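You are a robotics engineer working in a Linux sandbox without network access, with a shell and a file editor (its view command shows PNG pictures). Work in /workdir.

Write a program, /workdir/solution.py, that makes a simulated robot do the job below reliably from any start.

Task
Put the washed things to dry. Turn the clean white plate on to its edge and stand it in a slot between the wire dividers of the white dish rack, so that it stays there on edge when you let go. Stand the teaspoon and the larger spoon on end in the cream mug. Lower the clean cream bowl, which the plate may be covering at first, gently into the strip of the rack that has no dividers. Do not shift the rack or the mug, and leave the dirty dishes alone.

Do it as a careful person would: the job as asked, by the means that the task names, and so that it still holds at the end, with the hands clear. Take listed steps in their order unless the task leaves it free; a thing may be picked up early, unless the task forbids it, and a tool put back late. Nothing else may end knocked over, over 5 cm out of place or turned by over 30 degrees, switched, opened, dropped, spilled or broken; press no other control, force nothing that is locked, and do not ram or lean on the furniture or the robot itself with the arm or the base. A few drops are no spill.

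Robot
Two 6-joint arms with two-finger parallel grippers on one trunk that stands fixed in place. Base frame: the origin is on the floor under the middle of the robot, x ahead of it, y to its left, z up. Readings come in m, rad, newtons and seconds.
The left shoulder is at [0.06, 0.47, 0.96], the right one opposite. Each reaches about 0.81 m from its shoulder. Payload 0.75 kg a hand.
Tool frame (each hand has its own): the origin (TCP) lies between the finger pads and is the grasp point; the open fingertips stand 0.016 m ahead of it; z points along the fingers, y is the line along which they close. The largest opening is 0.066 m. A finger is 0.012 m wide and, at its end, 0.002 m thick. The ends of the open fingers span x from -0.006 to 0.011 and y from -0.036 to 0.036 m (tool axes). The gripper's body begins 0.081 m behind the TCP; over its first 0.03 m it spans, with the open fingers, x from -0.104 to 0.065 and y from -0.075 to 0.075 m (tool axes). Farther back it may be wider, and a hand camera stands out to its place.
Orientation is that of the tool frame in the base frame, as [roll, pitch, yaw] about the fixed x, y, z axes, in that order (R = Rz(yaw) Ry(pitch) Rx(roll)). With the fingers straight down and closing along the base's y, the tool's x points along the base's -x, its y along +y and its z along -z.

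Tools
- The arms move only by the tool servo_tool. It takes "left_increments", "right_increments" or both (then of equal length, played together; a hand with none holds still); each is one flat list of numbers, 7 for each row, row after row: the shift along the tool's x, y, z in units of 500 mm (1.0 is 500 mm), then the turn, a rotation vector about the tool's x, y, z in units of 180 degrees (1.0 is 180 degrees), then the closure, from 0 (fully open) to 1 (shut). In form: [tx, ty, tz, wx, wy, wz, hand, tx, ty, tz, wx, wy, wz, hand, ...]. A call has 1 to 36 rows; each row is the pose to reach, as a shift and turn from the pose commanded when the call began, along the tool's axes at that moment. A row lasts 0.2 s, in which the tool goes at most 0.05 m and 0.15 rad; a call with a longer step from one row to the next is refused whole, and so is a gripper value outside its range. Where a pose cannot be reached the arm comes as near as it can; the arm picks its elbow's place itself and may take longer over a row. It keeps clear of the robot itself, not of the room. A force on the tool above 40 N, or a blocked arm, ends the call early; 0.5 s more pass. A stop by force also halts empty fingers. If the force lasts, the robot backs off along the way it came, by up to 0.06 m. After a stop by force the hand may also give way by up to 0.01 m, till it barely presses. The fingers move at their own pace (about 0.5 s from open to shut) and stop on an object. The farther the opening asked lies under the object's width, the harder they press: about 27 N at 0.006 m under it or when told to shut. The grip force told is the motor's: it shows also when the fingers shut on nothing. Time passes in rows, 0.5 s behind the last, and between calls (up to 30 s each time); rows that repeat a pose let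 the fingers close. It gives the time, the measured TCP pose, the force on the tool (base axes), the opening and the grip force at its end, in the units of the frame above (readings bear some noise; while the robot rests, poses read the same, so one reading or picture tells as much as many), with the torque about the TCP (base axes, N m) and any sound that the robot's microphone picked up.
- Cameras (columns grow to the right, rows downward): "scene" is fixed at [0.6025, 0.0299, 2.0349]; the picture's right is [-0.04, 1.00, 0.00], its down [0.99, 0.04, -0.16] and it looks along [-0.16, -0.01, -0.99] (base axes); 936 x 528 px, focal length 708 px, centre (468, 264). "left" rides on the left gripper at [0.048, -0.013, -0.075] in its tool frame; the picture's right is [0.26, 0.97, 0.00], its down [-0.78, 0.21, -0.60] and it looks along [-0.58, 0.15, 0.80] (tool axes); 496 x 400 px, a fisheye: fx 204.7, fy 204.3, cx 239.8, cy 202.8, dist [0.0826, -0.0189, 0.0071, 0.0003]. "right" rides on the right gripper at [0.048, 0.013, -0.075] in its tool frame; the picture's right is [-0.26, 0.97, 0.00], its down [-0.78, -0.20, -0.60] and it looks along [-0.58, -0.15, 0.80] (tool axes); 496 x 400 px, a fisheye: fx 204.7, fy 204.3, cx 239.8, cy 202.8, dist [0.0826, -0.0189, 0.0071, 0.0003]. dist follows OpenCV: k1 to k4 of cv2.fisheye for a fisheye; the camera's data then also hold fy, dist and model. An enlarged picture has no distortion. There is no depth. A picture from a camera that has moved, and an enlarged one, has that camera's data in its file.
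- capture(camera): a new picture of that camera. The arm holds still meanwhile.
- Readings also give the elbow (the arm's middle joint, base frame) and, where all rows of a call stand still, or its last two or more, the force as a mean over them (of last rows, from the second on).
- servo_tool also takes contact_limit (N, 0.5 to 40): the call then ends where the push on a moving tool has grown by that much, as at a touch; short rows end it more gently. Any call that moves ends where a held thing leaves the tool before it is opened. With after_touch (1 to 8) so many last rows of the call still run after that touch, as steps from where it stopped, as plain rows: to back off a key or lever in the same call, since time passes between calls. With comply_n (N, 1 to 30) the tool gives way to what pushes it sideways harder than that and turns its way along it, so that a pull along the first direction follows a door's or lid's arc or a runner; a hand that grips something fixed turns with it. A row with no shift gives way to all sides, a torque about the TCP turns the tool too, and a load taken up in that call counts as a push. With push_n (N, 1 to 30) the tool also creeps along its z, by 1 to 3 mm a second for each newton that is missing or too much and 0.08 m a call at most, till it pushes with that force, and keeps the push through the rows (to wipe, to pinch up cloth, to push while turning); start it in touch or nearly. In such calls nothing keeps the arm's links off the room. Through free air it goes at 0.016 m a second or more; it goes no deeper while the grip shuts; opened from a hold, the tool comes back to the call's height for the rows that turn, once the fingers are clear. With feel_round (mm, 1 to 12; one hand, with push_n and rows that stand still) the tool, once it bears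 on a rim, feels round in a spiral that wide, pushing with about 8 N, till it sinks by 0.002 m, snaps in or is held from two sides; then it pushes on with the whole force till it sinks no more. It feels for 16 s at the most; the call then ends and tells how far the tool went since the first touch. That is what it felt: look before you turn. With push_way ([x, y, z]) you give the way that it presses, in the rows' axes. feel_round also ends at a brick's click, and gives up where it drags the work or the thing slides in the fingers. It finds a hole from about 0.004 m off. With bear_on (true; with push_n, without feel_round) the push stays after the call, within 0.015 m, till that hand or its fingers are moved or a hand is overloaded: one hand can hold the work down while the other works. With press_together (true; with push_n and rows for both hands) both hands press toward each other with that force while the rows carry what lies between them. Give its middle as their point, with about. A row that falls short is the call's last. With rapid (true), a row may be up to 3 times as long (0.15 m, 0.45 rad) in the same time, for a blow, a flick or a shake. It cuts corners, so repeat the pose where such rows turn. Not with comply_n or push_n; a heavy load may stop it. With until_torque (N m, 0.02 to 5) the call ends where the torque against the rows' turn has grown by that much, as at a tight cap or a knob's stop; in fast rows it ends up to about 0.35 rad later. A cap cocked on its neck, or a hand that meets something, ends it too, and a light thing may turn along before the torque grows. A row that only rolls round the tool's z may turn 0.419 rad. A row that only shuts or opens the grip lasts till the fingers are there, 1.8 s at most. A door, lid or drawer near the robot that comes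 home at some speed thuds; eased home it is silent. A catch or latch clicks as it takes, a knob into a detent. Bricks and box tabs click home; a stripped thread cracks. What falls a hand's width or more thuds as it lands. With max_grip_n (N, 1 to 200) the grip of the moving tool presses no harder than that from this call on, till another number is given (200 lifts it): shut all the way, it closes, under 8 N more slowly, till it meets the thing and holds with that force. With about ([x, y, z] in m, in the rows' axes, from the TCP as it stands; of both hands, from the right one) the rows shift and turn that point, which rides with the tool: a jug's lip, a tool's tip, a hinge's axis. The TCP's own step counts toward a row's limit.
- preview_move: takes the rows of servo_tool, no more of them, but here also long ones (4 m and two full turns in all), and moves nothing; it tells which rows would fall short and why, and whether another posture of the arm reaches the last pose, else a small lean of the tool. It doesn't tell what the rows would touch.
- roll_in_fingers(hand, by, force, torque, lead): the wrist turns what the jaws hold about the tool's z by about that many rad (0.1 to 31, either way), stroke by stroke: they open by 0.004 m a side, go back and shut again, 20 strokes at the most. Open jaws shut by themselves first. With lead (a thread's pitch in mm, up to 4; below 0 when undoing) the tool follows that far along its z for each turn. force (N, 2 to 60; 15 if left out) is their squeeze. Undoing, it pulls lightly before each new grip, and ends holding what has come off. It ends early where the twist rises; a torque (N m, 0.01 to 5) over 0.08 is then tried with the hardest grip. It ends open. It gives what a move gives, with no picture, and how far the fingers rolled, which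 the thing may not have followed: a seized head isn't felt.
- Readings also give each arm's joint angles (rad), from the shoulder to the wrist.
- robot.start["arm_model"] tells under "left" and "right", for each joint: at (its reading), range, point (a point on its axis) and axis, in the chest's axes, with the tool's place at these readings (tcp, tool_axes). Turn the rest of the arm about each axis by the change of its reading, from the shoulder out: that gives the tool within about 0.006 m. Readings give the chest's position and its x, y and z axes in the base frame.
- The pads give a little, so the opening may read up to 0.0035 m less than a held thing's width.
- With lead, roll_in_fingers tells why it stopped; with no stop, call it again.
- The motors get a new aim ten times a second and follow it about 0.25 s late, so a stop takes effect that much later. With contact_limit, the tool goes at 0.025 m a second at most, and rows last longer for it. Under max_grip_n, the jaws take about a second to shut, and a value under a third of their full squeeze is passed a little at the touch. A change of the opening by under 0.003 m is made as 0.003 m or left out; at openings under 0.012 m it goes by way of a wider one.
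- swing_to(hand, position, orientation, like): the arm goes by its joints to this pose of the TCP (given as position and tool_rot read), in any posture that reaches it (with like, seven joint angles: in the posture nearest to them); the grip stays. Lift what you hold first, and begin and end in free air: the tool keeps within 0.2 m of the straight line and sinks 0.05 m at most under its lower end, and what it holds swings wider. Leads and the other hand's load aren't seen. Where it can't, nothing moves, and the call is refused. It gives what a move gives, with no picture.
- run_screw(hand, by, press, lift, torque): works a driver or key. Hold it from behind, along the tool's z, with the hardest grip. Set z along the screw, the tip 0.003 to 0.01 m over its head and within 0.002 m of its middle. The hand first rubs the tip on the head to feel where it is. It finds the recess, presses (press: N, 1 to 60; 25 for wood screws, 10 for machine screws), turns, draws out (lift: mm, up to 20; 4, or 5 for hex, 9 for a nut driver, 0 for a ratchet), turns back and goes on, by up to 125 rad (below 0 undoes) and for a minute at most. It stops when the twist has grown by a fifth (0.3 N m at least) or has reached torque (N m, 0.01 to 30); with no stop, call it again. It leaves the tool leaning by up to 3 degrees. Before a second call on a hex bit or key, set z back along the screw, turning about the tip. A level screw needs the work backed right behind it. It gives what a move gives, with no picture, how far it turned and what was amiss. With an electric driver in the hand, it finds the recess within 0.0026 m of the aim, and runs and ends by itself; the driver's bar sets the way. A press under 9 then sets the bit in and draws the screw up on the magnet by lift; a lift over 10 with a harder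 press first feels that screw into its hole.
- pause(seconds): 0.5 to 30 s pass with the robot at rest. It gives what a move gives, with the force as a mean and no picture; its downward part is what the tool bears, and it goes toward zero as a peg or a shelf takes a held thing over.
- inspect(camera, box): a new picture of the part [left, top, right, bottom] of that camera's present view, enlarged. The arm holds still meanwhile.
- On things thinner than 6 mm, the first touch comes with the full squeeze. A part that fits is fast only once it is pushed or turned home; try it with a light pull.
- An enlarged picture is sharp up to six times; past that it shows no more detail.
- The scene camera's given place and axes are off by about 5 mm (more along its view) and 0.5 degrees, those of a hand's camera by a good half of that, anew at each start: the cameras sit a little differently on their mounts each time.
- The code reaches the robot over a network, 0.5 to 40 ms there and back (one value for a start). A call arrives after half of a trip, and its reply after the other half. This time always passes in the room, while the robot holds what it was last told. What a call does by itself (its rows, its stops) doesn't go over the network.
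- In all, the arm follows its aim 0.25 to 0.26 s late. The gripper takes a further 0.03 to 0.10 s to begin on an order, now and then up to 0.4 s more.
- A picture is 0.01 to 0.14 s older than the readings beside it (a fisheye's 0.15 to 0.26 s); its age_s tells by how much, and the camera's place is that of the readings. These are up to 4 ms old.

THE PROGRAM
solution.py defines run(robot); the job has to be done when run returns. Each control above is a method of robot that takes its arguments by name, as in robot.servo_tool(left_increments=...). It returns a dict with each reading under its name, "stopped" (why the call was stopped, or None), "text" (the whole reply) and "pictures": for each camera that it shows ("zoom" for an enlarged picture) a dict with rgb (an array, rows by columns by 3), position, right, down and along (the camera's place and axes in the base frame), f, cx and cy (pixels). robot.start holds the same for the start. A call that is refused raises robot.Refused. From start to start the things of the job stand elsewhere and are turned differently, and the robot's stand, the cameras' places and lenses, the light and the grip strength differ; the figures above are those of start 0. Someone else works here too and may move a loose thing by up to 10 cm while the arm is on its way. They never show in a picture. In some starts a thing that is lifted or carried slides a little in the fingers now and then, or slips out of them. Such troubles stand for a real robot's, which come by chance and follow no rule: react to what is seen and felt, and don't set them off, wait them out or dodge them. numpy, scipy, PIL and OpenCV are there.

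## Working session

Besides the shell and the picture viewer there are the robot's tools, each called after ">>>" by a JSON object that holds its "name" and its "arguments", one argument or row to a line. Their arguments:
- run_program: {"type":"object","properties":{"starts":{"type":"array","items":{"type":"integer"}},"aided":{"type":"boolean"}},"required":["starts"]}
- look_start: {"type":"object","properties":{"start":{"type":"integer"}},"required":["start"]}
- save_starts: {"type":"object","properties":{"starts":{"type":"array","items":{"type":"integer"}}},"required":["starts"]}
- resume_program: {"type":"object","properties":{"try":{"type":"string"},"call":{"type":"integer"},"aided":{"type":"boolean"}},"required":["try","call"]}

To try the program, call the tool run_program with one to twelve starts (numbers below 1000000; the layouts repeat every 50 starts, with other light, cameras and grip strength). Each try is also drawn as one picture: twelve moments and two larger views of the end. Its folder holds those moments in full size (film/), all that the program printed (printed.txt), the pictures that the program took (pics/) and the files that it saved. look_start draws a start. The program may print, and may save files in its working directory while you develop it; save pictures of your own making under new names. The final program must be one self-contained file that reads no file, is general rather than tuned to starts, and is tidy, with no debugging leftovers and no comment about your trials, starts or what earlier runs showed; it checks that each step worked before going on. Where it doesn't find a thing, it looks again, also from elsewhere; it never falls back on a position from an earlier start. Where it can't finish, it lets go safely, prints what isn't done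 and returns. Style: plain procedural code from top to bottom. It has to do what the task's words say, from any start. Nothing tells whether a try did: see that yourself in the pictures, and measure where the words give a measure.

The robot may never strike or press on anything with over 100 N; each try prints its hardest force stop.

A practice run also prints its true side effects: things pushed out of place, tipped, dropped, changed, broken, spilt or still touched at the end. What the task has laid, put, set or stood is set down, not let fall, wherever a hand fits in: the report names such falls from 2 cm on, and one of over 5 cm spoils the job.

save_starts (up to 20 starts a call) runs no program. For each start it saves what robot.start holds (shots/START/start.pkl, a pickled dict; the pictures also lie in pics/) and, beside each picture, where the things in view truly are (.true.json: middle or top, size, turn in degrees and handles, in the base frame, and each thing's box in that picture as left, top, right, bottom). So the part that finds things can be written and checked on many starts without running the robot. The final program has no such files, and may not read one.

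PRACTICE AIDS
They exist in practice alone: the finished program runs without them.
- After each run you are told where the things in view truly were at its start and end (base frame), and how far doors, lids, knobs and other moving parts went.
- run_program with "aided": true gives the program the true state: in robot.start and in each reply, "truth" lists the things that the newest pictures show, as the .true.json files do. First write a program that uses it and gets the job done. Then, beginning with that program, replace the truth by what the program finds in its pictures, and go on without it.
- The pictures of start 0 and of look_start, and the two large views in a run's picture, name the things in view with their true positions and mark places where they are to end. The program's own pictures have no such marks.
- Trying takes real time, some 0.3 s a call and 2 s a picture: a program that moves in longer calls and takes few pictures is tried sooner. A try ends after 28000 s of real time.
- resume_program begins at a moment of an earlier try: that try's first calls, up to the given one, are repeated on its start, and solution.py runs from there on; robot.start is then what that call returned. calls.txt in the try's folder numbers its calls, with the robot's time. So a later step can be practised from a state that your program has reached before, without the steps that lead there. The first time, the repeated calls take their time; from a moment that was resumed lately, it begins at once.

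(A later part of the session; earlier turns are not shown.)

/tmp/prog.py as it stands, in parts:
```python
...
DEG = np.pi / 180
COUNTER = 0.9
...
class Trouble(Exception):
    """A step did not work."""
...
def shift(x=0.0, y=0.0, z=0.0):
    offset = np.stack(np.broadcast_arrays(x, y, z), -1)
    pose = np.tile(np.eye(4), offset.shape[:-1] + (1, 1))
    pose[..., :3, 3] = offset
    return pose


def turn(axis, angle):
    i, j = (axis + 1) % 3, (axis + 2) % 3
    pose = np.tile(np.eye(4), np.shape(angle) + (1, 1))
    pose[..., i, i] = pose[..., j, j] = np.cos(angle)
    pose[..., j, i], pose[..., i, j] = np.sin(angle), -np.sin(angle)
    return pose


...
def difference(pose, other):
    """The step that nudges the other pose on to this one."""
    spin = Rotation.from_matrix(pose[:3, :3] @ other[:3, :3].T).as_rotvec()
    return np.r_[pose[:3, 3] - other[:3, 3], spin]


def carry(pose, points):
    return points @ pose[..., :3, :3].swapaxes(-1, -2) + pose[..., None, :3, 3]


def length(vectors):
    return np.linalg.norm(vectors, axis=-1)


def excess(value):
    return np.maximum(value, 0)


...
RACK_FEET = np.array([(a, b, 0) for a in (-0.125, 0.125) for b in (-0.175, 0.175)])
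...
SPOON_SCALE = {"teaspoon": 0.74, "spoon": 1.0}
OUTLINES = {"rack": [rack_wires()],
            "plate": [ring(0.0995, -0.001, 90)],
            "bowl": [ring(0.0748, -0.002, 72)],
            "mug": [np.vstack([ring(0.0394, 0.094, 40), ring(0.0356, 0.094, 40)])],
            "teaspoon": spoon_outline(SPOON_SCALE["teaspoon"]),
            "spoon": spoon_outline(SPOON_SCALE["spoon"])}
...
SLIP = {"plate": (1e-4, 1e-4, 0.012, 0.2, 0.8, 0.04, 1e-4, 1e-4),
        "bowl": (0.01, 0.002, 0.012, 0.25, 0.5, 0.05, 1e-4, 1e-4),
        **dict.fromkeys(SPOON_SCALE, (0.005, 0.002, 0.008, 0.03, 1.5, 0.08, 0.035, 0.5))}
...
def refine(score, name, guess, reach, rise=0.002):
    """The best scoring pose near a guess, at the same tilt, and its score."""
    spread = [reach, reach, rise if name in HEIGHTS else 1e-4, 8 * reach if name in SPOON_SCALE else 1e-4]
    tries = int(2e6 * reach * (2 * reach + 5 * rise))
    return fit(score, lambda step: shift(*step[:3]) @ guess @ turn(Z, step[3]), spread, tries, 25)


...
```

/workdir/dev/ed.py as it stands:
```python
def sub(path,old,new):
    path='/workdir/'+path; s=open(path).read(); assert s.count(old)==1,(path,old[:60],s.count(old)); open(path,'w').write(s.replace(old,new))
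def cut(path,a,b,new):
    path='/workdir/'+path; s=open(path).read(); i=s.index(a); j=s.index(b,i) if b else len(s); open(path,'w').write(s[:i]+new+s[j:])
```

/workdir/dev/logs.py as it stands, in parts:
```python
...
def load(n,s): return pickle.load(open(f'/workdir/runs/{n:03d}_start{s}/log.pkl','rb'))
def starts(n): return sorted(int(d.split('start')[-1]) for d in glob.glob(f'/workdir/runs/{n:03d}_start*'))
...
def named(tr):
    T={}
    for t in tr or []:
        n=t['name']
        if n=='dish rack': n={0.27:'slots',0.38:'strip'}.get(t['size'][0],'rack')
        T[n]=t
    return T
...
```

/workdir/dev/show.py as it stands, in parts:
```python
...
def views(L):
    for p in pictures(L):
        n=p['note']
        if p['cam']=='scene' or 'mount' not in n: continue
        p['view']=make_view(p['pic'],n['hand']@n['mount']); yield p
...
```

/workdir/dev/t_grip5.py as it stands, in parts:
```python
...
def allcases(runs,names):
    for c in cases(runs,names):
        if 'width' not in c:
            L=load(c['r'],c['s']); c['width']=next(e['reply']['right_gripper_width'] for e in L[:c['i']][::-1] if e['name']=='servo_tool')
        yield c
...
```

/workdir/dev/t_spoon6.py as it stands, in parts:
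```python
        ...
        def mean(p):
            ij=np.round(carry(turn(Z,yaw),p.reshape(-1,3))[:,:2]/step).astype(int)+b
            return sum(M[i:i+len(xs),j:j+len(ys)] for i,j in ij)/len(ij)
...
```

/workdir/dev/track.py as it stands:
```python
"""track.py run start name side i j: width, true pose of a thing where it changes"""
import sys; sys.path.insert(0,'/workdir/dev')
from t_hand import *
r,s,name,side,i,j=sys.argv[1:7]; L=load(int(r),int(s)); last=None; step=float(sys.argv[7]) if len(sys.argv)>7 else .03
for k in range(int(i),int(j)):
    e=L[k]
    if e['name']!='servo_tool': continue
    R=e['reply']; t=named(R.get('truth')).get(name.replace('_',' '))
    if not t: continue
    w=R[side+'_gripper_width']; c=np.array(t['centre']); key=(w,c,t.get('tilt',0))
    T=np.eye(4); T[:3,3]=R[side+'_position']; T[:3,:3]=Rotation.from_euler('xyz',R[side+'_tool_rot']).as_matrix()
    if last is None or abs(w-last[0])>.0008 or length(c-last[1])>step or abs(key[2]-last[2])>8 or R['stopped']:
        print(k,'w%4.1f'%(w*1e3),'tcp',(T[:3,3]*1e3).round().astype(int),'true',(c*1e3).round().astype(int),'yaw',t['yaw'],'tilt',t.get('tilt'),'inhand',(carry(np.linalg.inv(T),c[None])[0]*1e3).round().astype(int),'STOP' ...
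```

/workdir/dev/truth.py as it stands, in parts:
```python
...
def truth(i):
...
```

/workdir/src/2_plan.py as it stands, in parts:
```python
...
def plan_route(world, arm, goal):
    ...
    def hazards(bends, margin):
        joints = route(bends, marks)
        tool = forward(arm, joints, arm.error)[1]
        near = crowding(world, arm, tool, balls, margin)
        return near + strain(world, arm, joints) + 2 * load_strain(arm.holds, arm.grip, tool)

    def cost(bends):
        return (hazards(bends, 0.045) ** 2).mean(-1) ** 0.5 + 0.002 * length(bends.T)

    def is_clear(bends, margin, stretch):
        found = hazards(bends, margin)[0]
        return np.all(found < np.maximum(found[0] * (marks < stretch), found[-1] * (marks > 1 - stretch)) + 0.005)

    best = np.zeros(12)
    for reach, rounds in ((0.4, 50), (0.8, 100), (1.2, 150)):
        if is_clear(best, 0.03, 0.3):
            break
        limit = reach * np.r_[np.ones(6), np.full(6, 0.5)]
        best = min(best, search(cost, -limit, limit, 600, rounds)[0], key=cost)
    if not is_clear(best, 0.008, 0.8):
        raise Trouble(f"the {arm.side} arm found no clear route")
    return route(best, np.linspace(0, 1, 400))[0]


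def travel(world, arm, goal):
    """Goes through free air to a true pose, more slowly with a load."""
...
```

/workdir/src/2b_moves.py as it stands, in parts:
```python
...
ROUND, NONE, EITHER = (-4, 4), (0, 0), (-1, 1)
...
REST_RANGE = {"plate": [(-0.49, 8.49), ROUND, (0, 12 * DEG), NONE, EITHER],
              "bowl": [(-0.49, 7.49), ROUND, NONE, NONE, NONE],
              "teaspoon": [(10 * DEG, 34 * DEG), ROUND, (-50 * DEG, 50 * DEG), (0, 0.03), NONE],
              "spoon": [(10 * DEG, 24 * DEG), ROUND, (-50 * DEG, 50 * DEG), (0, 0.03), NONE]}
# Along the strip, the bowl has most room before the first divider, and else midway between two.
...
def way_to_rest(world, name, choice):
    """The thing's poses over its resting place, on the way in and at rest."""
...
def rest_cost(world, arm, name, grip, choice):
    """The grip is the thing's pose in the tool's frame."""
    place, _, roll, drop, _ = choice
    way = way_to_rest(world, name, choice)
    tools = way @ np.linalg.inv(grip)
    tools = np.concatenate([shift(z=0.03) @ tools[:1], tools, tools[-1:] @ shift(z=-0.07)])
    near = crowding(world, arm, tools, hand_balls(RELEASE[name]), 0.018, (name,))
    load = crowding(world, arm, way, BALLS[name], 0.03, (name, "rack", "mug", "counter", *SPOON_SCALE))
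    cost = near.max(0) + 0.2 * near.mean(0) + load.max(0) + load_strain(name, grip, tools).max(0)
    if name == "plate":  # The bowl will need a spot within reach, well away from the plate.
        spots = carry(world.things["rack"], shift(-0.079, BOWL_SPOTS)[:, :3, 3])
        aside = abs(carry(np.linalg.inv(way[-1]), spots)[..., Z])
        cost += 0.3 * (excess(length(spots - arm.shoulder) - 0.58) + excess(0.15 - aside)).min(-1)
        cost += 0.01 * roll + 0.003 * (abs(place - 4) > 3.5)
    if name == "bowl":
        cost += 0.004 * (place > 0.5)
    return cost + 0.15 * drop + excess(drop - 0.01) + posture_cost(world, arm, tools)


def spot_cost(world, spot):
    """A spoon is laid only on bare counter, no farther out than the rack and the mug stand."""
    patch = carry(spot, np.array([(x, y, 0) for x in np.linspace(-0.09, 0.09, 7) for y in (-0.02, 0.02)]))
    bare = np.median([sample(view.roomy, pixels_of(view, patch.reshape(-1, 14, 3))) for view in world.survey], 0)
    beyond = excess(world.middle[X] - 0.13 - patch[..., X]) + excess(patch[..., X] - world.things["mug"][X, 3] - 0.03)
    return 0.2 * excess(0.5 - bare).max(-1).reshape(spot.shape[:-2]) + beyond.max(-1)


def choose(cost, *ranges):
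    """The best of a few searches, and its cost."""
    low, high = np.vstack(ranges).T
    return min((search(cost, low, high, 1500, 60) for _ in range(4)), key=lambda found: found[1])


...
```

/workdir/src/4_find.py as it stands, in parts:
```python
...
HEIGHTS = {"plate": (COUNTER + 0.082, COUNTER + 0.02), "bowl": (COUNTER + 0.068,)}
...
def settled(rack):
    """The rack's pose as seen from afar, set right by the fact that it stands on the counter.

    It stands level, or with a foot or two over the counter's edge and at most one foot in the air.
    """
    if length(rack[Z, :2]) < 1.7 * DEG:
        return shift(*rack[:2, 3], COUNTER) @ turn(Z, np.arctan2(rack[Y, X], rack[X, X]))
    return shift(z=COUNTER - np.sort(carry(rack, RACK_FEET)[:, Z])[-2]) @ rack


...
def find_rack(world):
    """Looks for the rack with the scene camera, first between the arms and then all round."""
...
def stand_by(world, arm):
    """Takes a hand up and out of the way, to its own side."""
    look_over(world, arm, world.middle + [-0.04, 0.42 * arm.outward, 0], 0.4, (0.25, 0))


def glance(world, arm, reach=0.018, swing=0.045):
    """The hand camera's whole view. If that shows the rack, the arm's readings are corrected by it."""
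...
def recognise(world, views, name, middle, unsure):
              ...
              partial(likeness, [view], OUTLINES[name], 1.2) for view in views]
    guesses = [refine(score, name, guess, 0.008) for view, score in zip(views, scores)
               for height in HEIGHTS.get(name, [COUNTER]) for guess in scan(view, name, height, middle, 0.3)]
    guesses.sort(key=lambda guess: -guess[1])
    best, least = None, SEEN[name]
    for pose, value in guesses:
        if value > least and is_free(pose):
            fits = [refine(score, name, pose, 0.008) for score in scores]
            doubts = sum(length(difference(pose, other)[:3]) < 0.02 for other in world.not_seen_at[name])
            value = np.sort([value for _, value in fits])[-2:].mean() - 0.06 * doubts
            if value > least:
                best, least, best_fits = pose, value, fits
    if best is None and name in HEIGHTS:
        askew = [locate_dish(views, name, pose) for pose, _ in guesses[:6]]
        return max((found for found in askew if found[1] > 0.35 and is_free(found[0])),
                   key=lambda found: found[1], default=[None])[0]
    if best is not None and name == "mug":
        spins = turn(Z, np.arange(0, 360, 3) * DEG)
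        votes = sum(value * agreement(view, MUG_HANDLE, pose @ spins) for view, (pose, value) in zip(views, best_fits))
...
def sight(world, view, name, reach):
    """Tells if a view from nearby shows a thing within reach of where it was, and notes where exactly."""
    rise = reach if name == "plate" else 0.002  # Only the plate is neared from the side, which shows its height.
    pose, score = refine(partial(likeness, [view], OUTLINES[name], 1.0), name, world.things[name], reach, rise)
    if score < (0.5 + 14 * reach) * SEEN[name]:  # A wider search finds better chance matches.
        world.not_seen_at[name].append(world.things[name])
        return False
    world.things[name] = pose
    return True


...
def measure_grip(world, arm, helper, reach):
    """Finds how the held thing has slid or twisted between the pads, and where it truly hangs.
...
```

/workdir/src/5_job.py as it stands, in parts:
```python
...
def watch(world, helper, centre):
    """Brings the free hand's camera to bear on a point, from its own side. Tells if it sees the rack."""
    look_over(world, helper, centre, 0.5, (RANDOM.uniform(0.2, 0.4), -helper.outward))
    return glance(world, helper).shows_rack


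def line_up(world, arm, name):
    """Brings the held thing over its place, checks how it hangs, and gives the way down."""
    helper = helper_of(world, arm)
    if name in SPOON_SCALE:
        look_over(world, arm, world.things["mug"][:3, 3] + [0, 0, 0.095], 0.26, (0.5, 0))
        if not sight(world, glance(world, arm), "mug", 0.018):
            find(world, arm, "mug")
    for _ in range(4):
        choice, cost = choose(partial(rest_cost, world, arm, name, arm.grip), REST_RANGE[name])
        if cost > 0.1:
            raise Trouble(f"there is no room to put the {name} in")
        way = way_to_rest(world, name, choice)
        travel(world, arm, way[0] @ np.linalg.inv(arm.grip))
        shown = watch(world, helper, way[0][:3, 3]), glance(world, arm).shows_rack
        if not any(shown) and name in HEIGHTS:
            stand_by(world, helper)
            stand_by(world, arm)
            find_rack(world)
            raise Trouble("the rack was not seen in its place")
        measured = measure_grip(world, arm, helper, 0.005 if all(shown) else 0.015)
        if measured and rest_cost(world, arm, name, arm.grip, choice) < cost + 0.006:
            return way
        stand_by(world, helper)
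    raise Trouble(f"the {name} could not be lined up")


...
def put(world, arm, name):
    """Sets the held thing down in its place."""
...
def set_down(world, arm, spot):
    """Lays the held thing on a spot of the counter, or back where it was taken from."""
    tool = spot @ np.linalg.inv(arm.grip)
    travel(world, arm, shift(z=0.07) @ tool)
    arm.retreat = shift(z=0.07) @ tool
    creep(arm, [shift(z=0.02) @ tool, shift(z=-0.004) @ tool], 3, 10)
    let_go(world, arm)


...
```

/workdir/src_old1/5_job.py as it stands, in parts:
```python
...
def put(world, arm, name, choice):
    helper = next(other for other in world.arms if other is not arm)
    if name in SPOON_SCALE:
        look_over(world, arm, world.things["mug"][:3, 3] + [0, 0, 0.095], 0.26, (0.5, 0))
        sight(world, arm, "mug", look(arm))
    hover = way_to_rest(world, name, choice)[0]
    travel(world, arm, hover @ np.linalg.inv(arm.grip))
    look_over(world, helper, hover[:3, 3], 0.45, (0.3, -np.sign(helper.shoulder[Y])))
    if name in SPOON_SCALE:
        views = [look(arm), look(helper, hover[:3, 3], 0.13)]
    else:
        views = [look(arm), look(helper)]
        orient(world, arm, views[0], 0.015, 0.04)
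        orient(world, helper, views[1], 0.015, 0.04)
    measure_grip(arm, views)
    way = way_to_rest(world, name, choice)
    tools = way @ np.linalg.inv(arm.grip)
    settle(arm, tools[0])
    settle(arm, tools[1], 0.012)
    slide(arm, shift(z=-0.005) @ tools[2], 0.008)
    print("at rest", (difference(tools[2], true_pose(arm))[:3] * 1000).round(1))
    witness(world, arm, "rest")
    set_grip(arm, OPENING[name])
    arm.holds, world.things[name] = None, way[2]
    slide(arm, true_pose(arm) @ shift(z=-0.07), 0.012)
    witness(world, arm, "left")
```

```bash
cd /workdir && export OMP_NUM_THREADS=1; python3 - <<'E'
import sys,json,glob; sys.path.insert(0,'dev')
from t_plan import *
for s in (11,25,18,27,37,39):
    T=truth(s); print(s,{k:{a:b for a,b in v.items() if a in('top','centre','yaw','tilt','size')} for k,v in T.items() if k in('strip','dish rack','slots','rack','dividers') or 'rack' in k}, T['side plate']['centre'])
E
python3 dev/t_rack3.py "list(range(40))" | cut -c1-170; cat dev/truth.py
```

```text
11 {'strip': {'top': [0.416, -0.034, 0.915], 'size': [0.38, 0.134], 'yaw': 0.0}} [0.46, 0.33, 0.972]
25 {'slots': {'top': [0.346, -0.027, 0.919], 'size': [0.27, 0.096], 'yaw': 84.0}, 'strip': {'top': [0.481, -0.001, 0.93], 'size': [0.38, 0.134], 'yaw': 84.0}} [0.46, 0.38, 0.972]
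18 {'slots': {'top': [0.433, -0.019, 0.924], 'size': [0.27, 0.096], 'yaw': -86.0}, 'strip': {'top': [0.305, -0.068, 0.924], 'size': [0.38, 0.134], 'yaw': -86.0}} [0.46, 0.33, 0.972]
27 {'slots': {'top': [0.333, -0.06, 0.924], 'size': [0.27, 0.096], 'yaw': 96.0}, 'strip': {'top': [0.46, -0.006, 0.924], 'size': [0.38, 0.134], 'yaw': 96.0}} [0.46, 0.38, 0.972]
37 {'slots': {'top': [0.433, 0.077, 0.924], 'size': [0.27, 0.096], 'yaw': -90.0}, 'strip': {'top': [0.302, 0.036, 0.924], 'size': [0.38, 0.134], 'yaw': -90.0}, 'rack': {'centre': [0.385, 0.037, 0.963], 'size': [0.42, 0.32, 0.125], 'yaw': -90.0, 'tilt': 0}} [0.46, 0.38, 0.972]
39 {'slots': {'top': [0.498, 0.04, 0.924], 'size': [0.27, 0.096], 'yaw': -90.0}, 'strip': {'top': [0.367, 0.0, 0.924], 'size': [0.38, 0.134], 'yaw': -90.0}} [0.51, 0.38, 0.972]
  0 cam[0.6 0.  2. ] 0.82/0.53 n10(3) e[9 1] [ 0  0 -1]  ||   1 cam[ 0.5 -0.7  1.6] 0.81/0.64 n4(2) e[-7 -4] [0 0 1]
  2 cam[ 0.2 -0.9  2. ] 0.74/0.61 n7(3) e[-1 -3] [0 0 0]  ||   3 cam[0.  0.1 2. ] 0.75/0.54 n8(4) e[-2  0] [0 0 1]
  4 cam[ 0.9 -0.7  1.3] 0.80/0.61 n5(3) e[ 1 -1] [0 0 0]  ||   5 cam[-0.2 -0.9  1.8] 0.57/0.44 n6(4) e[0 2] [0 0 0]
  6 cam[0.1 0.  2. ] 0.78/0.49 n11(4) e[-1 10] [0 0 0]  ||   7 cam[ 0.7 -0.2  2. ] 0.76/0.60 n10(2) e[ 4 -7] [0 0 0]
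  8 cam[ 0.6 -1.2  2.3] 0.82/0.67 n6(1) e[ -6 -10] [0 0 0]  ||   9 cam[ 0.3 -0.2  2. ] 0.82/0.65 n8(3) e[ 2 -6] [0 0 0]
 10 cam[ 0.6 -0.9  2. ] 0.81/0.64 n8(3) e[-9 -6] [0 0 1]  ||  11 cam[0.2 0.  2. ] 0.73/0.45 n11(4) e[ 2 -5] [ 0 -3  0]
 12 cam[-0.3 -1.2  2.1] 0.49/0.40 n3(2) e[6 3] [0 0 1]  ||  13 cam[0.1 0.1 2. ] 0.78/0.58 n6(2) e[ 4 -8] [0 0 0]
 14 cam[0.5 0.1 2. ] 0.76/0.59 n10(3) e[0 5] [0 0 0]  ||  15 cam[0.3 0.  2. ] 0.81/0.61 n11(3) e[-7  1] [0 0 0]
 16 cam[-0.1 -0.7  1.7] 0.53/0.46 n3(2) e[-6  7] [0 0 1]  ||  17 cam[-0.  -0.5  1.7] 0.77/0.60 n8(3) e[ 1 -8] [0 0 0]
 18 cam[-0.2 -0.8  2. ] 0.62/0.53 n7(3) e[4 4] [0 0 0]  ||  19 cam[0.4 0.1 2. ] 0.69/0.54 n9(3) e[ 3 -3] [0 0 0]
 20 cam[ 0.1 -0.   2. ] 0.80/0.59 n9(3) e[8 2] [0 0 0]  ||  21 cam[ 0.2 -0.6  1.8] 0.83/0.68 n10(3) e[ 3 -6] [0 0 0]
 22 cam[ 0.4 -0.2  2. ] 0.80/0.51 n11(4) e[-6 12] [0 0 0]  ||  23 cam[ 0.4 -0.   2. ] 0.78/0.56 n10(4) e[-1 -3] [0 0 0]
 24 cam[ 0.4 -0.1  2.1] 0.78/0.59 n8(3) e[-2 -9] [0 0 0]  ||  25 cam[ 1.  -0.6  1.4] 0.83/0.51 n7(1) e[5 4] [ 2 -4  0]
 26 cam[0.2 0.  2. ] 0.87/0.55 n13(4) e[ 4 11] [ 0  0 -1]  ||  27 cam[ 0.7 -0.8  1.3] 0.78/0.60 n8(3) e[13 -1] [0 0 0]
 28 cam[ 0.5 -0.1  2. ] 0.75/0.53 n9(3) e[-8  2] [0 0 0]  ||  29 cam[ 0.5 -0.1  2. ] 0.71/0.63 n8(3) e[-8 10] [0 0 0]
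 30 cam[-0.7 -1.5  2.3] 0.51/0.49 n4(2) e[ 7 -6] [0 0 0]  ||  31 cam[ 0.4 -0.   2. ] 0.75/0.64 n11(4) e[-5 11] [ 0  0 -1]
 32 cam[-0.3 -0.8  1.8] 0.57/0.46 n5(3) e[-1 -4] [0 0 0]  ||  33 cam[-0.3 -0.9  1.7] 0.49/0.36 n6(1) e[-6  9] [0 0 0]
 34 cam[ 0.9 -0.8  1.3] 0.81/0.62 n4(2) e[-4  1] [0 0 0]  ||  35 cam[ 0.1 -0.   2. ] 0.83/0.56 n6(3) e[-4  0] [0 0 0]
 36 cam[-0.7 -1.   2. ] 0.54/0.48 n6(3) e[6 8] [0 0 1]  ||  37 cam[-0.3  0.6  1.4] 0.68/0.50 n3(1) e[-6 10] [0 0 1]
 38 cam[-0.4  0.6  1.3] 0.65/0.48 n5(1) e[-8  2] [0 0 0]  ||  39 cam[ 0.2 -0.1  2. ] 0.85/0.63 n10(3) e[-1 -9] [ 0 -2  0]
6.1402623295784
import json, numpy as np
def truth(i):
    T={}
    for c in ['scene','left','right']:
        for t in json.load(open(f'/workdir/shots/{i}/pics/000_{c}.true.json'))['things']:
            n=t['name']
            if n=='dish rack':
                n={0.27:'slots',0.38:'strip',0.42:'rack'}[t['size'][0]]
            T[n]=t
    return T
```

```bash
cd /workdir && export OMP_NUM_THREADS=1; grep -n "" runs/030_start39/out.txt | sed -n '/IN PLACE spoon/,$p' | cut -d: -f2- | sed 's/  */ /g' | cut -c1-110 | head -48; python3 dev/show.py 30 39 pick -rack
```

```text
664 IN PLACE spoon 0.60 err [4 8 2] true [0.574, -0.393, 0.982] 54
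670 glance l find 0.46 19mm 2.6deg
676 glance l find 0.42 21mm 0.4deg
682 glance l find 0.34
684 recognise bowl 3 best 0.69 other 0.29 [0.518 0.379 0.966] tilt 0 err [-6 1 -2]
684 choose 0.005 [ 0.43 0.3 -0.13 0. -0.22 2.63 -1.94 0. 0. 0. ]
687 glance l pick 0.21
687 sight bowl 0.25 False [0. 0. 0.] 0deg err [-6 1 -2]
Trouble: the bowl is not where it was
692 glance l find 0.52 8mm 2.1deg
698 glance l find 0.40 10mm 1.9deg
704 glance l find 0.32
706 recognise bowl 3 best 0.69 other 0.26 [0.516 0.379 0.967] tilt 0 err [-9 1 -1]
706 choose 0.005 [ 0.35 0.3 -0.16 0. -0.52 3.05 -1.88 0. 0. 0. ]
709 glance l pick 0.19
709 sight bowl 0.31 False [0. 0. 0.] 0deg err [-9 1 -1]
Trouble: the bowl is not where it was
715 glance l find 0.52 10mm 2.1deg
721 glance l find 0.41 6mm 2.0deg
727 glance l find 0.32
729 recognise bowl 3 best 0.70 other 0.26 [0.515 0.37 0.966] tilt 0 err [-10 -8 -2]
729 choose 0.005 [ 0.28 0.3 -0.13 0. -0.89 2.67 -1.79 0. 0. 0. ]
733 glance l pick 0.17
733 sight bowl 0.34 False [0. 0. 0.] 0deg err [-10 -8 -2]
Trouble: the bowl is not where it was
739 glance l find 0.54 7mm 2.1deg
745 glance l find 0.43 9mm 2.0deg
751 glance l find 0.32
753 recognise bowl 3 best 0.69 other 0.22 [0.523 0.373 0.954] tilt 4 err [ -2 -8 -14] askew 0.43
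753 choose 0.005 [ 0.36 0.3 -0.15 0. -0.75 2.7 -1.88 0. 0. 0. ]
756 glance l pick 0.21
756 sight bowl 0.57 True [-14. -6. -2.] 0deg err [-16 -14 -16]
756 choose 0.005 [ 0.24 0.3 -0.16 0. -0.16 2.59 -1.76 0. 0. 0. ]
759 glance l pick 0.19
759 sight bowl 0.53 True [-1. 0. 1.] 0deg err [-18 -14 -15]
763 sight bowl 0.41 True [-3. -0. 1.] 0deg err [-21 -14 -14]
773 short pick [ 0. -0. -1.] w 0.0359
784 choose 0.005 [ 3.26 -1.76 0. 0. 0. ]
790 glance r watch 0.51 14mm 0.9deg
792 glance l line_up 0.46 20mm 2.2deg
802 grip bowl 0.50 [3. 2. 6.] [ 2. -0. 2.] hand [ 5. 5. -2.] err [ 0 3 -11]
846 short put [-4. 3. 5.] w 0.003
863 rack 0.73 [ 0.449 -0.012 0.896] [ 2.1 -0.3]
869 glance r watch 0.44 6mm 0.8deg
871 glance l is_in_rack 0.68 13mm 1.2deg
875 IN PLACE bowl 0.56 err [-1 2 -7] true [0.373, -0.033, 0.958] 0
All four things are put to dry.
cpu 198 calls 879
```

```bash
cd /workdir && export OMP_NUM_THREADS=1; cat > dev/t_sight3.py <<'E'
"""bowl sights replayed with free height"""
import sys; sys.path.insert(0,'/workdir/dev')
from show import *
def one(a):
    r,s=a; L=load(r,s); out=[]; P=[p for p in views(L) if p['tag'].startswith(('pick','glance<pick')) and p['cam']=='left']
    for p in P:
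        n=p['note']
        if 'bowl' not in n['things'] or n['things']['plate'][2,2]>.5: continue
        B=n['things']['bowl']; sc=partial(likeness,[p['view']],OUTLINES['bowl'],1.0); first='hand0' in n; reach=.018 if first else .008
        a,b=refine(sc,'bowl',B,reach,.002),refine(sc,'bowl',B,reach,reach)
        out.append('%s %.2f/%.2f z%+.0f'%('A' if first else 'b',a[1],b[1],(b[0][2,3]-B[2,3])*1e3))
    # true depth of the grip
    h=[e for e in L if 'held' in e and e['held'][0]=='bowl' and 'pick' in e['held'][3] and named(e['reply'].get('truth')).get('cereal bowl')]
    d=''
    if h:
        e=h[0]; d='dz %+.0f'%(((e['held'][1]@e['held'][2])[2,3]-.034-named(e['reply']['truth'])['cereal bowl']['centre'][2])*1e3)
    return '%d:%d %s %s'%(r,s,' | '.join(out),d)
if __name__=='__main__':
    from multiprocessing import Pool
    for x in Pool(2).map(one,[(r,s) for r in eval(sys.argv[1]) for s in starts(r)]): print(x)
E
python3 dev/t_sight3.py "[25,28,30]"
```

```text
25:15 A 0.58/0.58 z-3 dz -6
25:18 A 0.56/0.61 z-5 dz -10
25:23 A 0.58/0.58 z-2 dz -4
25:24 A 0.39/0.55 z-8 dz -3
25:26 A 0.50/0.51 z-4 dz -7
25:27 A 0.62/0.64 z-5 | A 0.63/0.66 z-4 | A 0.52/0.54 z-3 dz -5
28:28 A 0.53/0.55 z-5 dz -8
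28:29 A 0.45/0.58 z-7 dz -6
28:30 A 0.47/0.59 z-7 dz -6
28:31 A 0.59/0.60 z-4 dz -5
28:32 A 0.48/0.58 z-6 dz -3
28:33 A 0.51/0.55 z-5 dz -10
30:34 A 0.53/0.54 z-4 dz -5
30:35 A 0.53/0.57 z-7 dz -4
30:36 A 0.59/0.59 z-1 dz -3
30:37 A 0.57/0.60 z-6 dz -3
30:38 A 0.47/0.54 z-8 dz -9
30:39 A 0.26/0.60 z-18 | A 0.31/0.60 z-18 | A 0.33/0.59 z-11 | A 0.57/0.57 z-2 | A 0.53/0.53 z+1 dz -14
```

```bash
cd /workdir && export OMP_NUM_THREADS=1
python3 - <<'E'
import sys; sys.path.insert(0,'dev')
from ed import *
sub('src/4_find.py','''    rise = reach if name == "plate" else 0.002  # Only the plate is neared from the side, which shows its height.
''','''    rise = reach if name in HEIGHTS else 0.002  # The size of a dish's rim shows its height.
''')
sub('src/4_find.py','''            doubts = sum(length(difference(pose, other)[:3]) < 0.02 for other in world.not_seen_at[name])
            value = np.sort([value for _, value in fits])[-2:].mean() - 0.06 * doubts
''','''            doubted = any(length(difference(pose, other)[:3]) < 0.02 for other in world.not_seen_at[name])
            value = np.sort([value for _, value in fits])[-2:].mean() - 0.06 * doubted
''')
sub('src/4_find.py','''    if length(rack[Z, :2]) < 1.7 * DEG:
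        return shift(*rack[:2, 3], COUNTER) @ turn(Z, np.arctan2(rack[Y, X], rack[X, X]))
    return shift(z=COUNTER - np.sort(carry(rack, RACK_FEET)[:, Z])[-2]) @ rack
''','''    feet = np.sort(carry(rack, RACK_FEET)[:, Z])
    if feet[-1] - feet[0] < 0.013:
        return shift(*rack[:2, 3], COUNTER) @ turn(Z, np.arctan2(rack[Y, X], rack[X, X]))
    return shift(z=COUNTER - feet[-2]) @ rack
''')
sub('src/2_plan.py','''    best = np.zeros(12)
    for reach''','''    best = np.zeros(12)
    if hazards(best, 0)[0, -1] > 0.05:
        raise Trouble(f"the {arm.side} arm has no room where it is to go")
    for reach''')
sub('src/2b_moves.py','''"teaspoon": [(10 * DEG, 34 * DEG), ROUND, (-50 * DEG, 50 * DEG), (0, 0.03), NONE],
              "spoon": [(10 * DEG, 24 * DEG), ROUND, (-50 * DEG, 50 * DEG), (0, 0.03), NONE]}''','''"teaspoon": [(10 * DEG, 34 * DEG), ROUND, (-np.pi, np.pi), (0, 0.03), NONE],
              "spoon": [(10 * DEG, 24 * DEG), ROUND, (-np.pi, np.pi), (0, 0.03), NONE]}''')
sub('src/2b_moves.py','''        cost += 0.004 * (place > 0.5)
''','''        cost += 0.004 * (place > 0.5)
    if name in SPOON_SCALE:  # With its back to the mug's wall, a spoon stays as it is put.
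        cost += 0.003 * excess(abs(roll) - 40 * DEG)
''')
cut('src/5_job.py','''        way = way_to_rest(world, name, choice)
        travel''','''        stand_by(world, helper)
    raise Trouble(f"the {name} could not be lined up")''','''        over = way_to_rest(world, name, choice)[0]
        tool = over @ np.linalg.inv(arm.grip)
        travel(world, arm, tool)
        shown = watch(world, helper, over[:3, 3]), glance(world, arm).shows_rack
        if not any(shown) and name in HEIGHTS:
            stand_by(world, helper)
            stand_by(world, arm)
            find_rack(world)
            raise Trouble("the rack was not seen in its place")
        if measure_grip(world, arm, helper, 0.005 if all(shown) else 0.015):
            choice, price = choose(partial(rest_cost_from, world, arm, name, tool), REST_RANGE[name])
            if price < cost + 0.012:
                return way_to_rest(world, name, choice)
''')
sub('src/2b_moves.py','''def spot_cost(world, spot):''','''def rest_cost_from(world, arm, name, tool, choice):
    """What has been measured at one pose of the tool holds only near it, so straying from it costs."""
    change = np.linalg.inv(tool) @ way_to_rest(world, name, choice)[0] @ np.linalg.inv(arm.grip)
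    moved, turned = length(change[..., :3, 3]), Rotation.from_matrix(change[..., :3, :3]).magnitude()
    return rest_cost(world, arm, name, arm.grip, choice) + 0.3 * excess(moved - 0.02) + 0.05 * excess(turned - 0.15)


def spot_cost(world, spot):''')
sub('src/5_job.py','''    tool = spot @ np.linalg.inv(arm.grip)
    travel(world, arm, shift(z=0.07) @ tool)''','''    tool = spot @ np.linalg.inv(arm.first_grip if arm.holds in SPOON_SCALE else arm.grip)
    travel(world, arm, shift(z=0.07) @ tool)''')
sub('src/5_job.py','''    """Lays the held thing on a spot of the counter, or back where it was taken from."""''','''    """Lays the held thing on a spot of the counter, or back where it was taken from.

    A spoon that has twisted between the pads twists back as it touches, so the hand does not follow it.
    """''')
E
sed -n '/^def line_up/,/^def let_go/p' src/5_job.py; cat dev/ed.py; cat dev/t_route.py | head -30
```

```text
def line_up(world, arm, name):
    """Brings the held thing over its place, checks how it hangs, and gives the way down."""
    helper = helper_of(world, arm)
    if name in SPOON_SCALE:
        look_over(world, arm, world.things["mug"][:3, 3] + [0, 0, 0.095], 0.26, (0.5, 0))
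        if not sight(world, glance(world, arm), "mug", 0.018):
            find(world, arm, "mug")
    for _ in range(4):
        choice, cost = choose(partial(rest_cost, world, arm, name, arm.grip), REST_RANGE[name])
        if cost > 0.1:
            raise Trouble(f"there is no room to put the {name} in")
        over = way_to_rest(world, name, choice)[0]
        tool = over @ np.linalg.inv(arm.grip)
        travel(world, arm, tool)
        shown = watch(world, helper, over[:3, 3]), glance(world, arm).shows_rack
        if not any(shown) and name in HEIGHTS:
            stand_by(world, helper)
            stand_by(world, arm)
            find_rack(world)
            raise Trouble("the rack was not seen in its place")
        if measure_grip(world, arm, helper, 0.005 if all(shown) else 0.015):
            choice, price = choose(partial(rest_cost_from, world, arm, name, tool), REST_RANGE[name])
            if price < cost + 0.012:
                return way_to_rest(world, name, choice)
        stand_by(world, helper)
    raise Trouble(f"the {name} could not be lined up")


def let_go(world, arm):
def sub(path,old,new):
    path='/workdir/'+path; s=open(path).read(); assert s.count(old)==1,(path,old[:60],s.count(old)); open(path,'w').write(s.replace(old,new))
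def cut(path,a,b,new):
    path='/workdir/'+path; s=open(path).read(); i=s.index(a); j=s.index(b,i) if b else len(s); open(path,'w').write(s[:i]+new+s[j:])
import sys; sys.path.insert(0,'/workdir/dev')
from show import *
r,s,i=map(int,sys.argv[1:4]); L=load(r,s)
n=[e for e in L[:i] if e['name']=='note' and 'things' in e and 'pick' in e['tag']][-1]; h=[e for e in L[:i+1] if 'held' in e][-1]
mk=lambda side,o:SimpleNamespace(side=side,outward=o,shoulder=np.array([.06,.47*o,.96]),error=NO_ERROR,opening=.066,width=0,holds=None,grip=None)
l,rt=mk('left',1),mk('right',-1); take_reading(l,h['reply']); take_reading(rt,h['reply']); l.aim=l.read; l.error=n['error']; l.holds,_,l.grip,_=h['held']; l.opening=0
w=SimpleNamespace(arms=[l,rt],things=n['things'],middle=np.r_[n['things']['rack'][:2,3],.9],left_limit=n['things']['plate'][1,3]+.19)
def fol(arm,poses):
    J=solve(arm,poses); k=np.linspace(0,len(J)-1,7).astype(int); print('rows',len(J),'zmax %.2f'%poses[:,2,3].max(),'strain %.3f'%load_strain('plate',l.grip,poses).max()); print(np.c_[J[k],poses[k,:3,3]].round(2)) if '-v' in sys.argv else 0
S.follow=fol
for _ in range(int(sys.argv[4])):
    c,v=choose(partial(rest_cost,w,l,'plate',l.grip),REST_RANGE['plate']); print('%.4f'%v,c.round(2)); t=time.time()
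    try: S.travel(w,l,way_to_rest(w,'plate',c)[0]@np.linalg.inv(l.grip))
    except Trouble as e: print(e)
    print('%.1fs'%(time.time()-t))
if '-h' in sys.argv:
    goal=way_to_rest(w,'plate',c)[0]@np.linalg.inv(l.grip); ends=np.array([solve(l,l.aim),joints_for(l,goal)]); print(ends.round(2))
    J=ends[0]+np.linspace(0,1,12)[:,None]*(ends[1]-ends[0]); T=forward(l,J,l.error)[1]
    print(np.c_[crowding(w,l,T,outer_balls(l),.008),strain(w,l,J),load_strain('plate',l.grip,T),T[:,:3,3]].round(3).T)
```

```bash
cd /workdir && export OMP_NUM_THREADS=1; cat dev/v_grip.py; sed -n 1,30p dev/t_grip5.py; python3 dev/track.py 30 39 teaspoon right 305 352 0.05 | cut -c1-130
```

```text
"""v_grip.py run s:k ... : draws spoon fits: green before, red fitted, blue true axis"""
import sys; sys.path.insert(0,'/workdir/dev')
from t_grip5 import *
ims=[]
for arg in sys.argv[2:]:
    s,k=map(int,arg.split(':')); c=next(c for c in allcases([int(sys.argv[1])],None) if c['s']==s and c['k']==k); n=c['thing']
    pairs=[[make_view(*v) for v in p] for p in c['pairs']]; own=make_view(*c['own'])
    h,g,v=fit_grip(n,c['hand_pose'],c['grip'],c['width'],pairs,own,c['reach']); print(arg,'%.2f'%v,tip(c,c['fix']@h@g),c['true'])
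    t=c['true']; ax=np.array(t['centre'])-t['handles'][0]; ax/=length(ax); A=carry(np.linalg.inv(c['fix']),t['centre']+np.outer([-.09,.09],ax)*SPOON_SCALE.get(n,1))
    def show(w,P,img):
        kk=480/max(img.shape[:2]); im=cv2.resize(img,None,fx=kk,fy=kk,interpolation=cv2.INTER_CUBIC)
        draw(w,OUTLINES[n],c['hand_pose']@c['grip'],im,kk,(0,255,0)); draw(w,[strokes(A,.01)],np.eye(4),im,kk,(255,0,0)); ims.append(draw(w,OUTLINES[n],P,im,kk))
    for w,P in((pairs[0][1],h@g),(pairs[1][1],h@g),(own,c['hand_pose']@g)): show(w,P,w.picture['rgb'][:,:,::-1].copy())
    if len(sys.argv)==3:
        for w,o in((pairs[0][1],pairs[0][0]),(pairs[1][1],pairs[1][0]),(pairs[0][0],pairs[0][1])):
            show(w,h@g,cv2.cvtColor(np.uint8((change_in(w,o,c['hand_pose']).image+.4)*255),cv2.COLOR_GRAY2BGR))
mont(ims,'/workdir/view/a.png',3,1)
"""t_grip5.py "[runs]" [dish] : replays fit_grip as it is in src"""
import sys; sys.path.insert(0,'/workdir/dev')
from t_grip import *
def tip(c,P):
    t=c['true']; n=c['thing']
    if not t or 'centre' not in t: return '?'
    if n in HEIGHTS: return str(((P@OFF[n])[:3,3]*1e3-np.array(t['centre'])*1e3).round())
    ax=np.array(t['centre'])-t['handles'][0]; ax/=length(ax); k=SPOON_SCALE[n]
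    m=carry(P,np.array([[0.07*k,0,.011*k]]))[0]-t['centre']-.07*k*ax; return 'bowl%3.0f,%4.0f a%2.0f'%(length(m[:2])*1e3,m[2]*1e3,np.degrees(np.arccos(np.clip(ax@P[:3,0],-1,1))))
def allcases(runs,names):
    for c in cases(runs,names):
        if 'width' not in c:
            L=load(c['r'],c['s']); c['width']=next(e['reply']['right_gripper_width'] for e in L[:c['i']][::-1] if e['name']=='servo_tool')
        yield c
def one(c):
    pairs=[[make_view(*v) for v in p] for p in c['pairs']]; own=make_view(*c['own']); n=c['thing']; t=time.time()
    if 'blind' in sys.argv: pairs[1][0].image=pairs[1][1].image
    h,g,v=fit_grip(n,c['hand_pose'],c['grip'],c['width'],pairs,own,c['reach'] if n in HEIGHTS else .015); d=difference(g,c['grip'])
    return '%d:%3d:%d %s w%4.1f '%(c['r'],c['s'],c['k'],n[:3],c['width']*1e3)+tip(c,c['fix']@c['hand_pose']@c['grip'])+' -> %.2f '%v+tip(c,c['fix']@h@g)+' rot %s'%(d[3:]/DEG).round().astype(int)
if __name__=='__main__':
    from multiprocessing import Pool
    print('\n'.join(Pool(2).map(one,list(allcases(eval(sys.argv[1]),HEIGHTS if 'dish' in sys.argv else SPOON_SCALE)))))
305 w21.7 tcp [ 493 -534  925] true [ 446 -503  907] yaw 149.0 tilt 13 inhand [-53  -4  27] 
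311 w 7.7 tcp [ 492 -538  917] true [ 443 -509  908] yaw 149.0 tilt 13 inhand [-55  -1  18] 
323 w 7.7 tcp [ 495 -534 1010] true [ 446 -507 1001] yaw 150.0 tilt 13 inhand [-54   1  18] 
324 w 7.7 tcp [ 518 -477 1074] true [ 525 -422 1057] yaw 83.0 tilt 20 inhand [-55   0  17] 
325 w 7.7 tcp [ 523 -418 1145] true [ 578 -399 1144] yaw 18.0 tilt 21 inhand [-55   2  18] 
329 w 1.5 tcp [ 523 -367 1123] true [ 573 -386 1097] yaw -32.0 tilt 55 inhand [-54   9  22] 
330 w 1.5 tcp [ 553 -383 1133] true [ 568 -385 1081] yaw -51.0 tilt 84 inhand [-49  11  20] 
350 w 1.5 tcp [ 540 -441 1127] true [ 548 -438 1074] yaw 146.0 tilt 94 inhand [-49  11  20] 
```

```bash
cd /workdir && export OMP_NUM_THREADS=1; python3 dev/t_grip5.py "[30]" | cut -c1-110; python3 dev/v_grip.py 30 39:1 | cut -c1-60
```

```text
30: 34:1 tea w 7.0 bowl  7,  -4 a 2 -> 0.56 bowl  9,  -2 a 1 rot [9 1 1]
30: 34:2 spo w 9.6 bowl  7,  -5 a 1 -> 0.58 bowl 14,  -1 a 2 rot [ 9 -1 -2]
30: 35:1 tea w 7.2 bowl  5,   6 a 3 -> 0.41 bowl  5, -11 a 8 rot [1 5 1]
30: 35:2 spo w 9.0 bowl  8,   6 a 3 -> 0.56 bowl  6, -10 a 9 rot [29 -5 -1]
30: 35:3 spo w 9.0 bowl  7,  11 a 3 -> 0.55 bowl  7,  -5 a 5 rot [-5 -2 -1]
30: 36:1 tea w 7.3 bowl  2,   6 a 1 -> 0.41 bowl  4,  -3 a 2 rot [1 2 1]
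30: 36:2 spo w 1.8 bowl 18,  16 a10 -> 0.45 bowl  7, -10 a 6 rot [-81   0 -11]
30: 36:3 spo w 1.8 bowl 10,  10 a10 -> 0.38 bowl  8,  -5 a 6 rot [-80  -2 -11]
30: 36:4 spo w 1.8 bowl 15,  12 a12 -> 0.37 bowl 10,  -2 a 8 rot [-79  -1 -11]
30: 36:5 spo w 1.8 bowl 10,  16 a10 -> 0.37 bowl  7,  -3 a 6 rot [-77  -2 -10]
30: 36:6 spo w10.9 bowl 19,  16 a 1 -> 0.45 bowl  5,   5 a 0 rot [-4  0 -1]
30: 37:1 tea w 8.1 bowl 15,  10 a 9 -> 0.61 bowl  8,  -5 a 3 rot [ 5  6 -1]
30: 37:2 spo w10.4 bowl 16,   7 a 7 -> 0.44 bowl  6,  -8 a 4 rot [ 4 11 -2]
30: 38:1 tea w 7.3 bowl  4,   1 a 1 -> 0.60 bowl  5,  -1 a 2 rot [ 1  0 -1]
30: 38:2 spo w 9.8 bowl 14,  -8 a 5 -> 0.64 bowl  2,  -1 a 0 rot [10  4 -1]
30: 39:1 tea w 1.5 bowl 16,  23 a 6 -> 0.33 bowl 42,  20 a21 rot [-104   15   41]
30: 39:2 tea w 1.5 bowl 18,  25 a 7 -> 0.40 bowl  3,  -4 a 1 rot [ 86   5 -16]
30: 39:3 tea w 1.5 bowl 23,  23 a 8 -> 0.28 bowl 47,  20 a18 rot [37 24 -9]
30: 39:4 tea w 1.5 bowl 23,  23 a 6 -> 0.40 bowl  2,  -3 a 2 rot [ 98   2 -16]
30: 39:5 tea w 1.5 bowl 24,  22 a 8 -> 0.27 bowl 41,  16 a24 rot [-102   20   45]
30: 39:6 tea w 1.5 bowl 11,  28 a 6 -> 0.38 bowl  1,   1 a 2 rot [ 74   4 -16]
30: 39:7 tea w 1.5 bowl 14,  27 a 6 -> 0.36 bowl  5,  -2 a 6 rot [ 81  12 -15]
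30: 39:8 spo w 9.6 bowl  5,  10 a 2 -> 0.51 bowl  5,   1 a 2 rot [-22  -3  -1]
39:1 0.32 bowl 41,  18 a22 {'name': 'teaspoon', 'centre': [0
```

View /workdir/view/a.png

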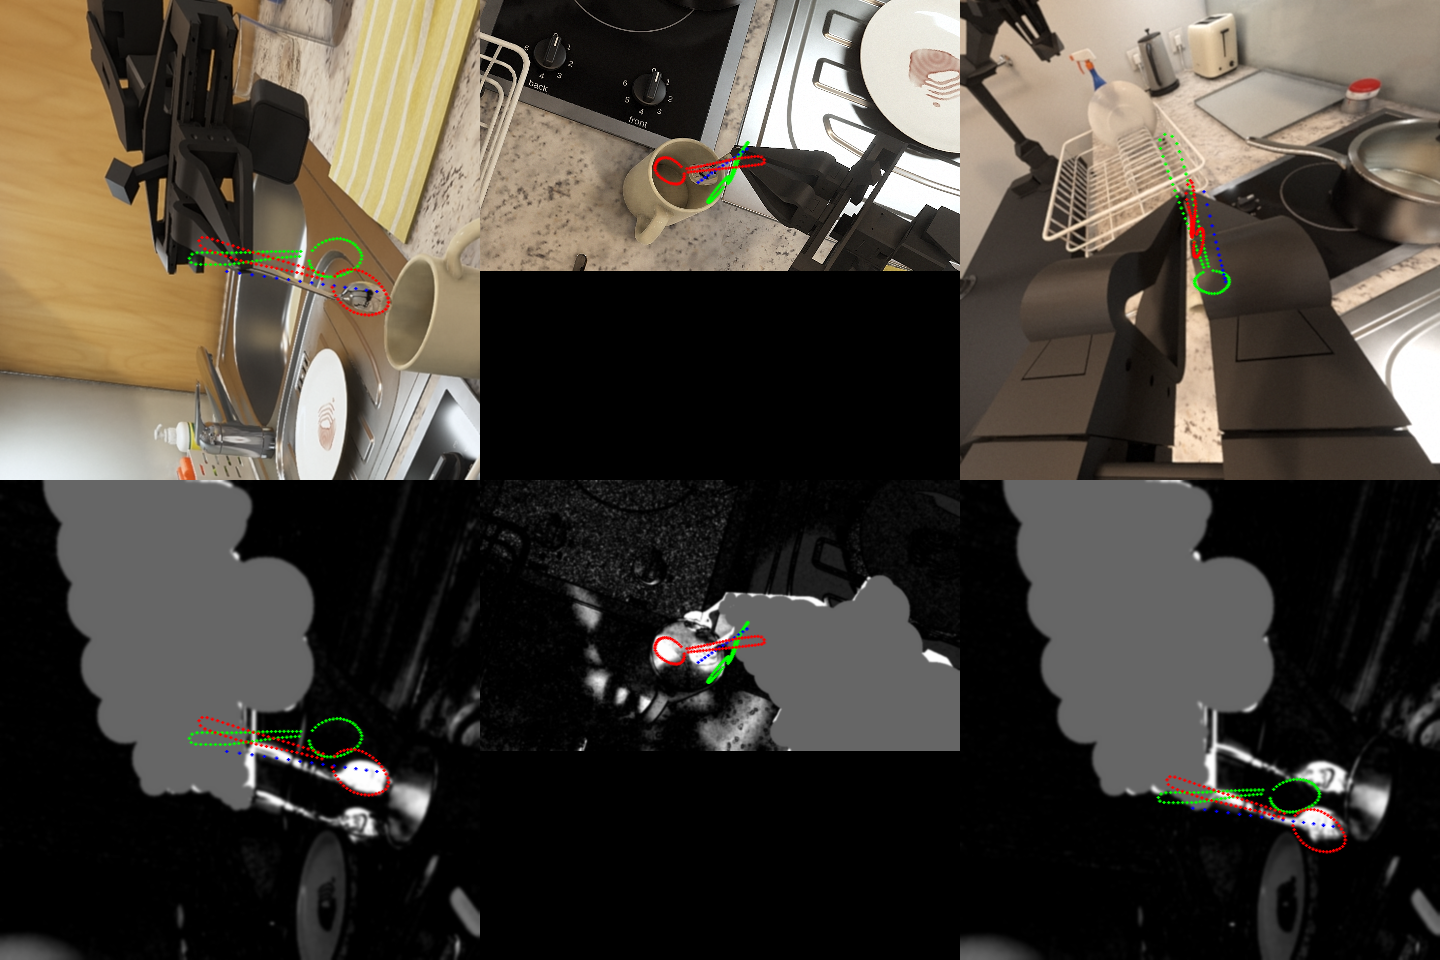

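```bash
cd /workdir && export OMP_NUM_THREADS=1; cat > /tmp/t1.py <<'E'
import sys; sys.path.insert(0,'/workdir/dev')
from t_grip5 import *
def two(c):
    out=[]
    for piv in (1.5,.15):
        for n in SPOON_SCALE: S.SLIP[n]=S.SLIP[n][:4]+(piv,)+S.SLIP[n][5:]
        out.append(one(c))
    y=c['hand_pose'][:3,1]
    return out[0][:14]+'y%.1f '%abs(y[1])+' | '.join(o.split('->')[1].split('rot')[0] for o in out)
if __name__=='__main__':
    from multiprocessing import Pool
    print('\n'.join(Pool(2).map(two,list(allcases([28,30],SPOON_SCALE)))))
E
python3 /tmp/t1.py
```

```text
28: 28:1 tea wy0.1  0.42 bowl  4,  -1 a 3  |  0.44 bowl  2,  -1 a 3 
28: 28:2 spo wy0.1  0.43 bowl  5,  -4 a 3  |  0.43 bowl  4,  -4 a 2 
28: 29:1 spo wy0.9  0.41 bowl  3,  -5 a 2  |  0.42 bowl  3,  -5 a 2 
28: 30:1 tea wy0.5  0.36 bowl 15,  -8 a 2  |  0.36 bowl 17,  -9 a 3 
28: 30:2 spo wy1.0  0.51 bowl  9,  -2 a 1  |  0.51 bowl  9,  -2 a 0 
28: 31:1 tea wy1.0  0.32 bowl  6,  -5 a 2  |  0.32 bowl  9,  -1 a 2 
28: 31:2 spo wy1.0  0.37 bowl  9, -15 a 3  |  0.37 bowl  9, -15 a 3 
28: 32:1 tea wy0.4  0.43 bowl  3,  -4 a 2  |  0.43 bowl 10,  -6 a 4 
28: 32:2 spo wy1.0  0.43 bowl  8,  -8 a 4  |  0.44 bowl  8,  -8 a 4 
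28: 32:3 spo wy1.0  0.36 bowl  3,  -8 a 2  |  0.36 bowl  3, -11 a 2 
28: 33:1 tea wy0.2  0.32 bowl  6,   1 a 5  |  0.32 bowl  6,   1 a 5 
28: 33:2 spo wy1.0  0.42 bowl  8,  -2 a 1  |  0.42 bowl 10,  -4 a 2 
28: 33:3 spo wy1.0  0.39 bowl 10,  -5 a 1  |  0.39 bowl  9,  -3 a 1 
30: 34:1 tea wy0.3  0.55 bowl 10,  -2 a 3  |  0.55 bowl 10,  -2 a 4 
30: 34:2 spo wy0.2  0.58 bowl 14,  -1 a 2  |  0.58 bowl 13,  -1 a 2 
30: 35:1 tea wy0.3  0.38 bowl  8, -14 a 3  |  0.40 bowl  4, -10 a 1 
30: 35:2 spo wy0.3  0.61 bowl  9, -13 a 8  |  0.61 bowl  9, -12 a 8 
30: 35:3 spo wy0.2  0.53 bowl  7,  -5 a 5  |  0.53 bowl  7,  -4 a 5 
30: 36:1 tea wy0.3  0.41 bowl  4,  -3 a 2  |  0.41 bowl  4,  -3 a 2 
30: 36:2 spo wy1.0  0.44 bowl  6, -10 a 6  |  0.45 bowl  7, -10 a 6 
30: 36:3 spo wy1.0  0.38 bowl  9,  -4 a 6  |  0.39 bowl  8,  -5 a 6 
30: 36:4 spo wy1.0  0.37 bowl 10,  -2 a 7  |  0.37 bowl  9,  -2 a 7 
30: 36:5 spo wy1.0  0.36 bowl  7,  -3 a 6  |  0.38 bowl  8,  -3 a 6 
30: 36:6 spo wy1.0  0.44 bowl  6,   6 a 2  |  0.45 bowl  5,   6 a 1 
30: 37:1 tea wy0.3  0.61 bowl  6,  -5 a 3  |  0.61 bowl  7,  -5 a 3 
30: 37:2 spo wy0.6  0.44 bowl  4,  -8 a 2  |  0.43 bowl  2,  -7 a 2 
30: 38:1 tea wy0.1  0.60 bowl  5,  -2 a 2  |  0.60 bowl  5,  -1 a 2 
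30: 38:2 spo wy0.0  0.63 bowl  3,  -2 a 2  |  0.64 bowl  0,  -4 a 1 
30: 39:1 tea wy0.3  0.33 bowl 42,  20 a21  |  0.34 bowl  5,   2 a 3 
30: 39:2 tea wy0.5  0.37 bowl  4,  -4 a 2  |  0.40 bowl  3,  -4 a 1 
30: 39:3 tea wy0.4  0.32 bowl  2,  -7 a 4  |  0.34 bowl  3,  -6 a 3 
30: 39:4 tea wy0.7  0.42 bowl  3,  -2 a 1  |  0.41 bowl  6,  -1 a 1 
30: 39:5 tea wy0.1  0.26 bowl 41,  15 a10  |  0.22 bowl  8,   1 a 6 
30: 39:6 tea wy0.6  0.39 bowl  1,   1 a 2  |  0.39 bowl  1,   1 a 1 
30: 39:7 tea wy0.6  0.36 bowl  7,   3 a 6  |  0.32 bowl  4,  -2 a 3 
30: 39:8 spo wy0.5  0.51 bowl  5,   1 a 1  |  0.50 bowl  4,   1 a 2 
```

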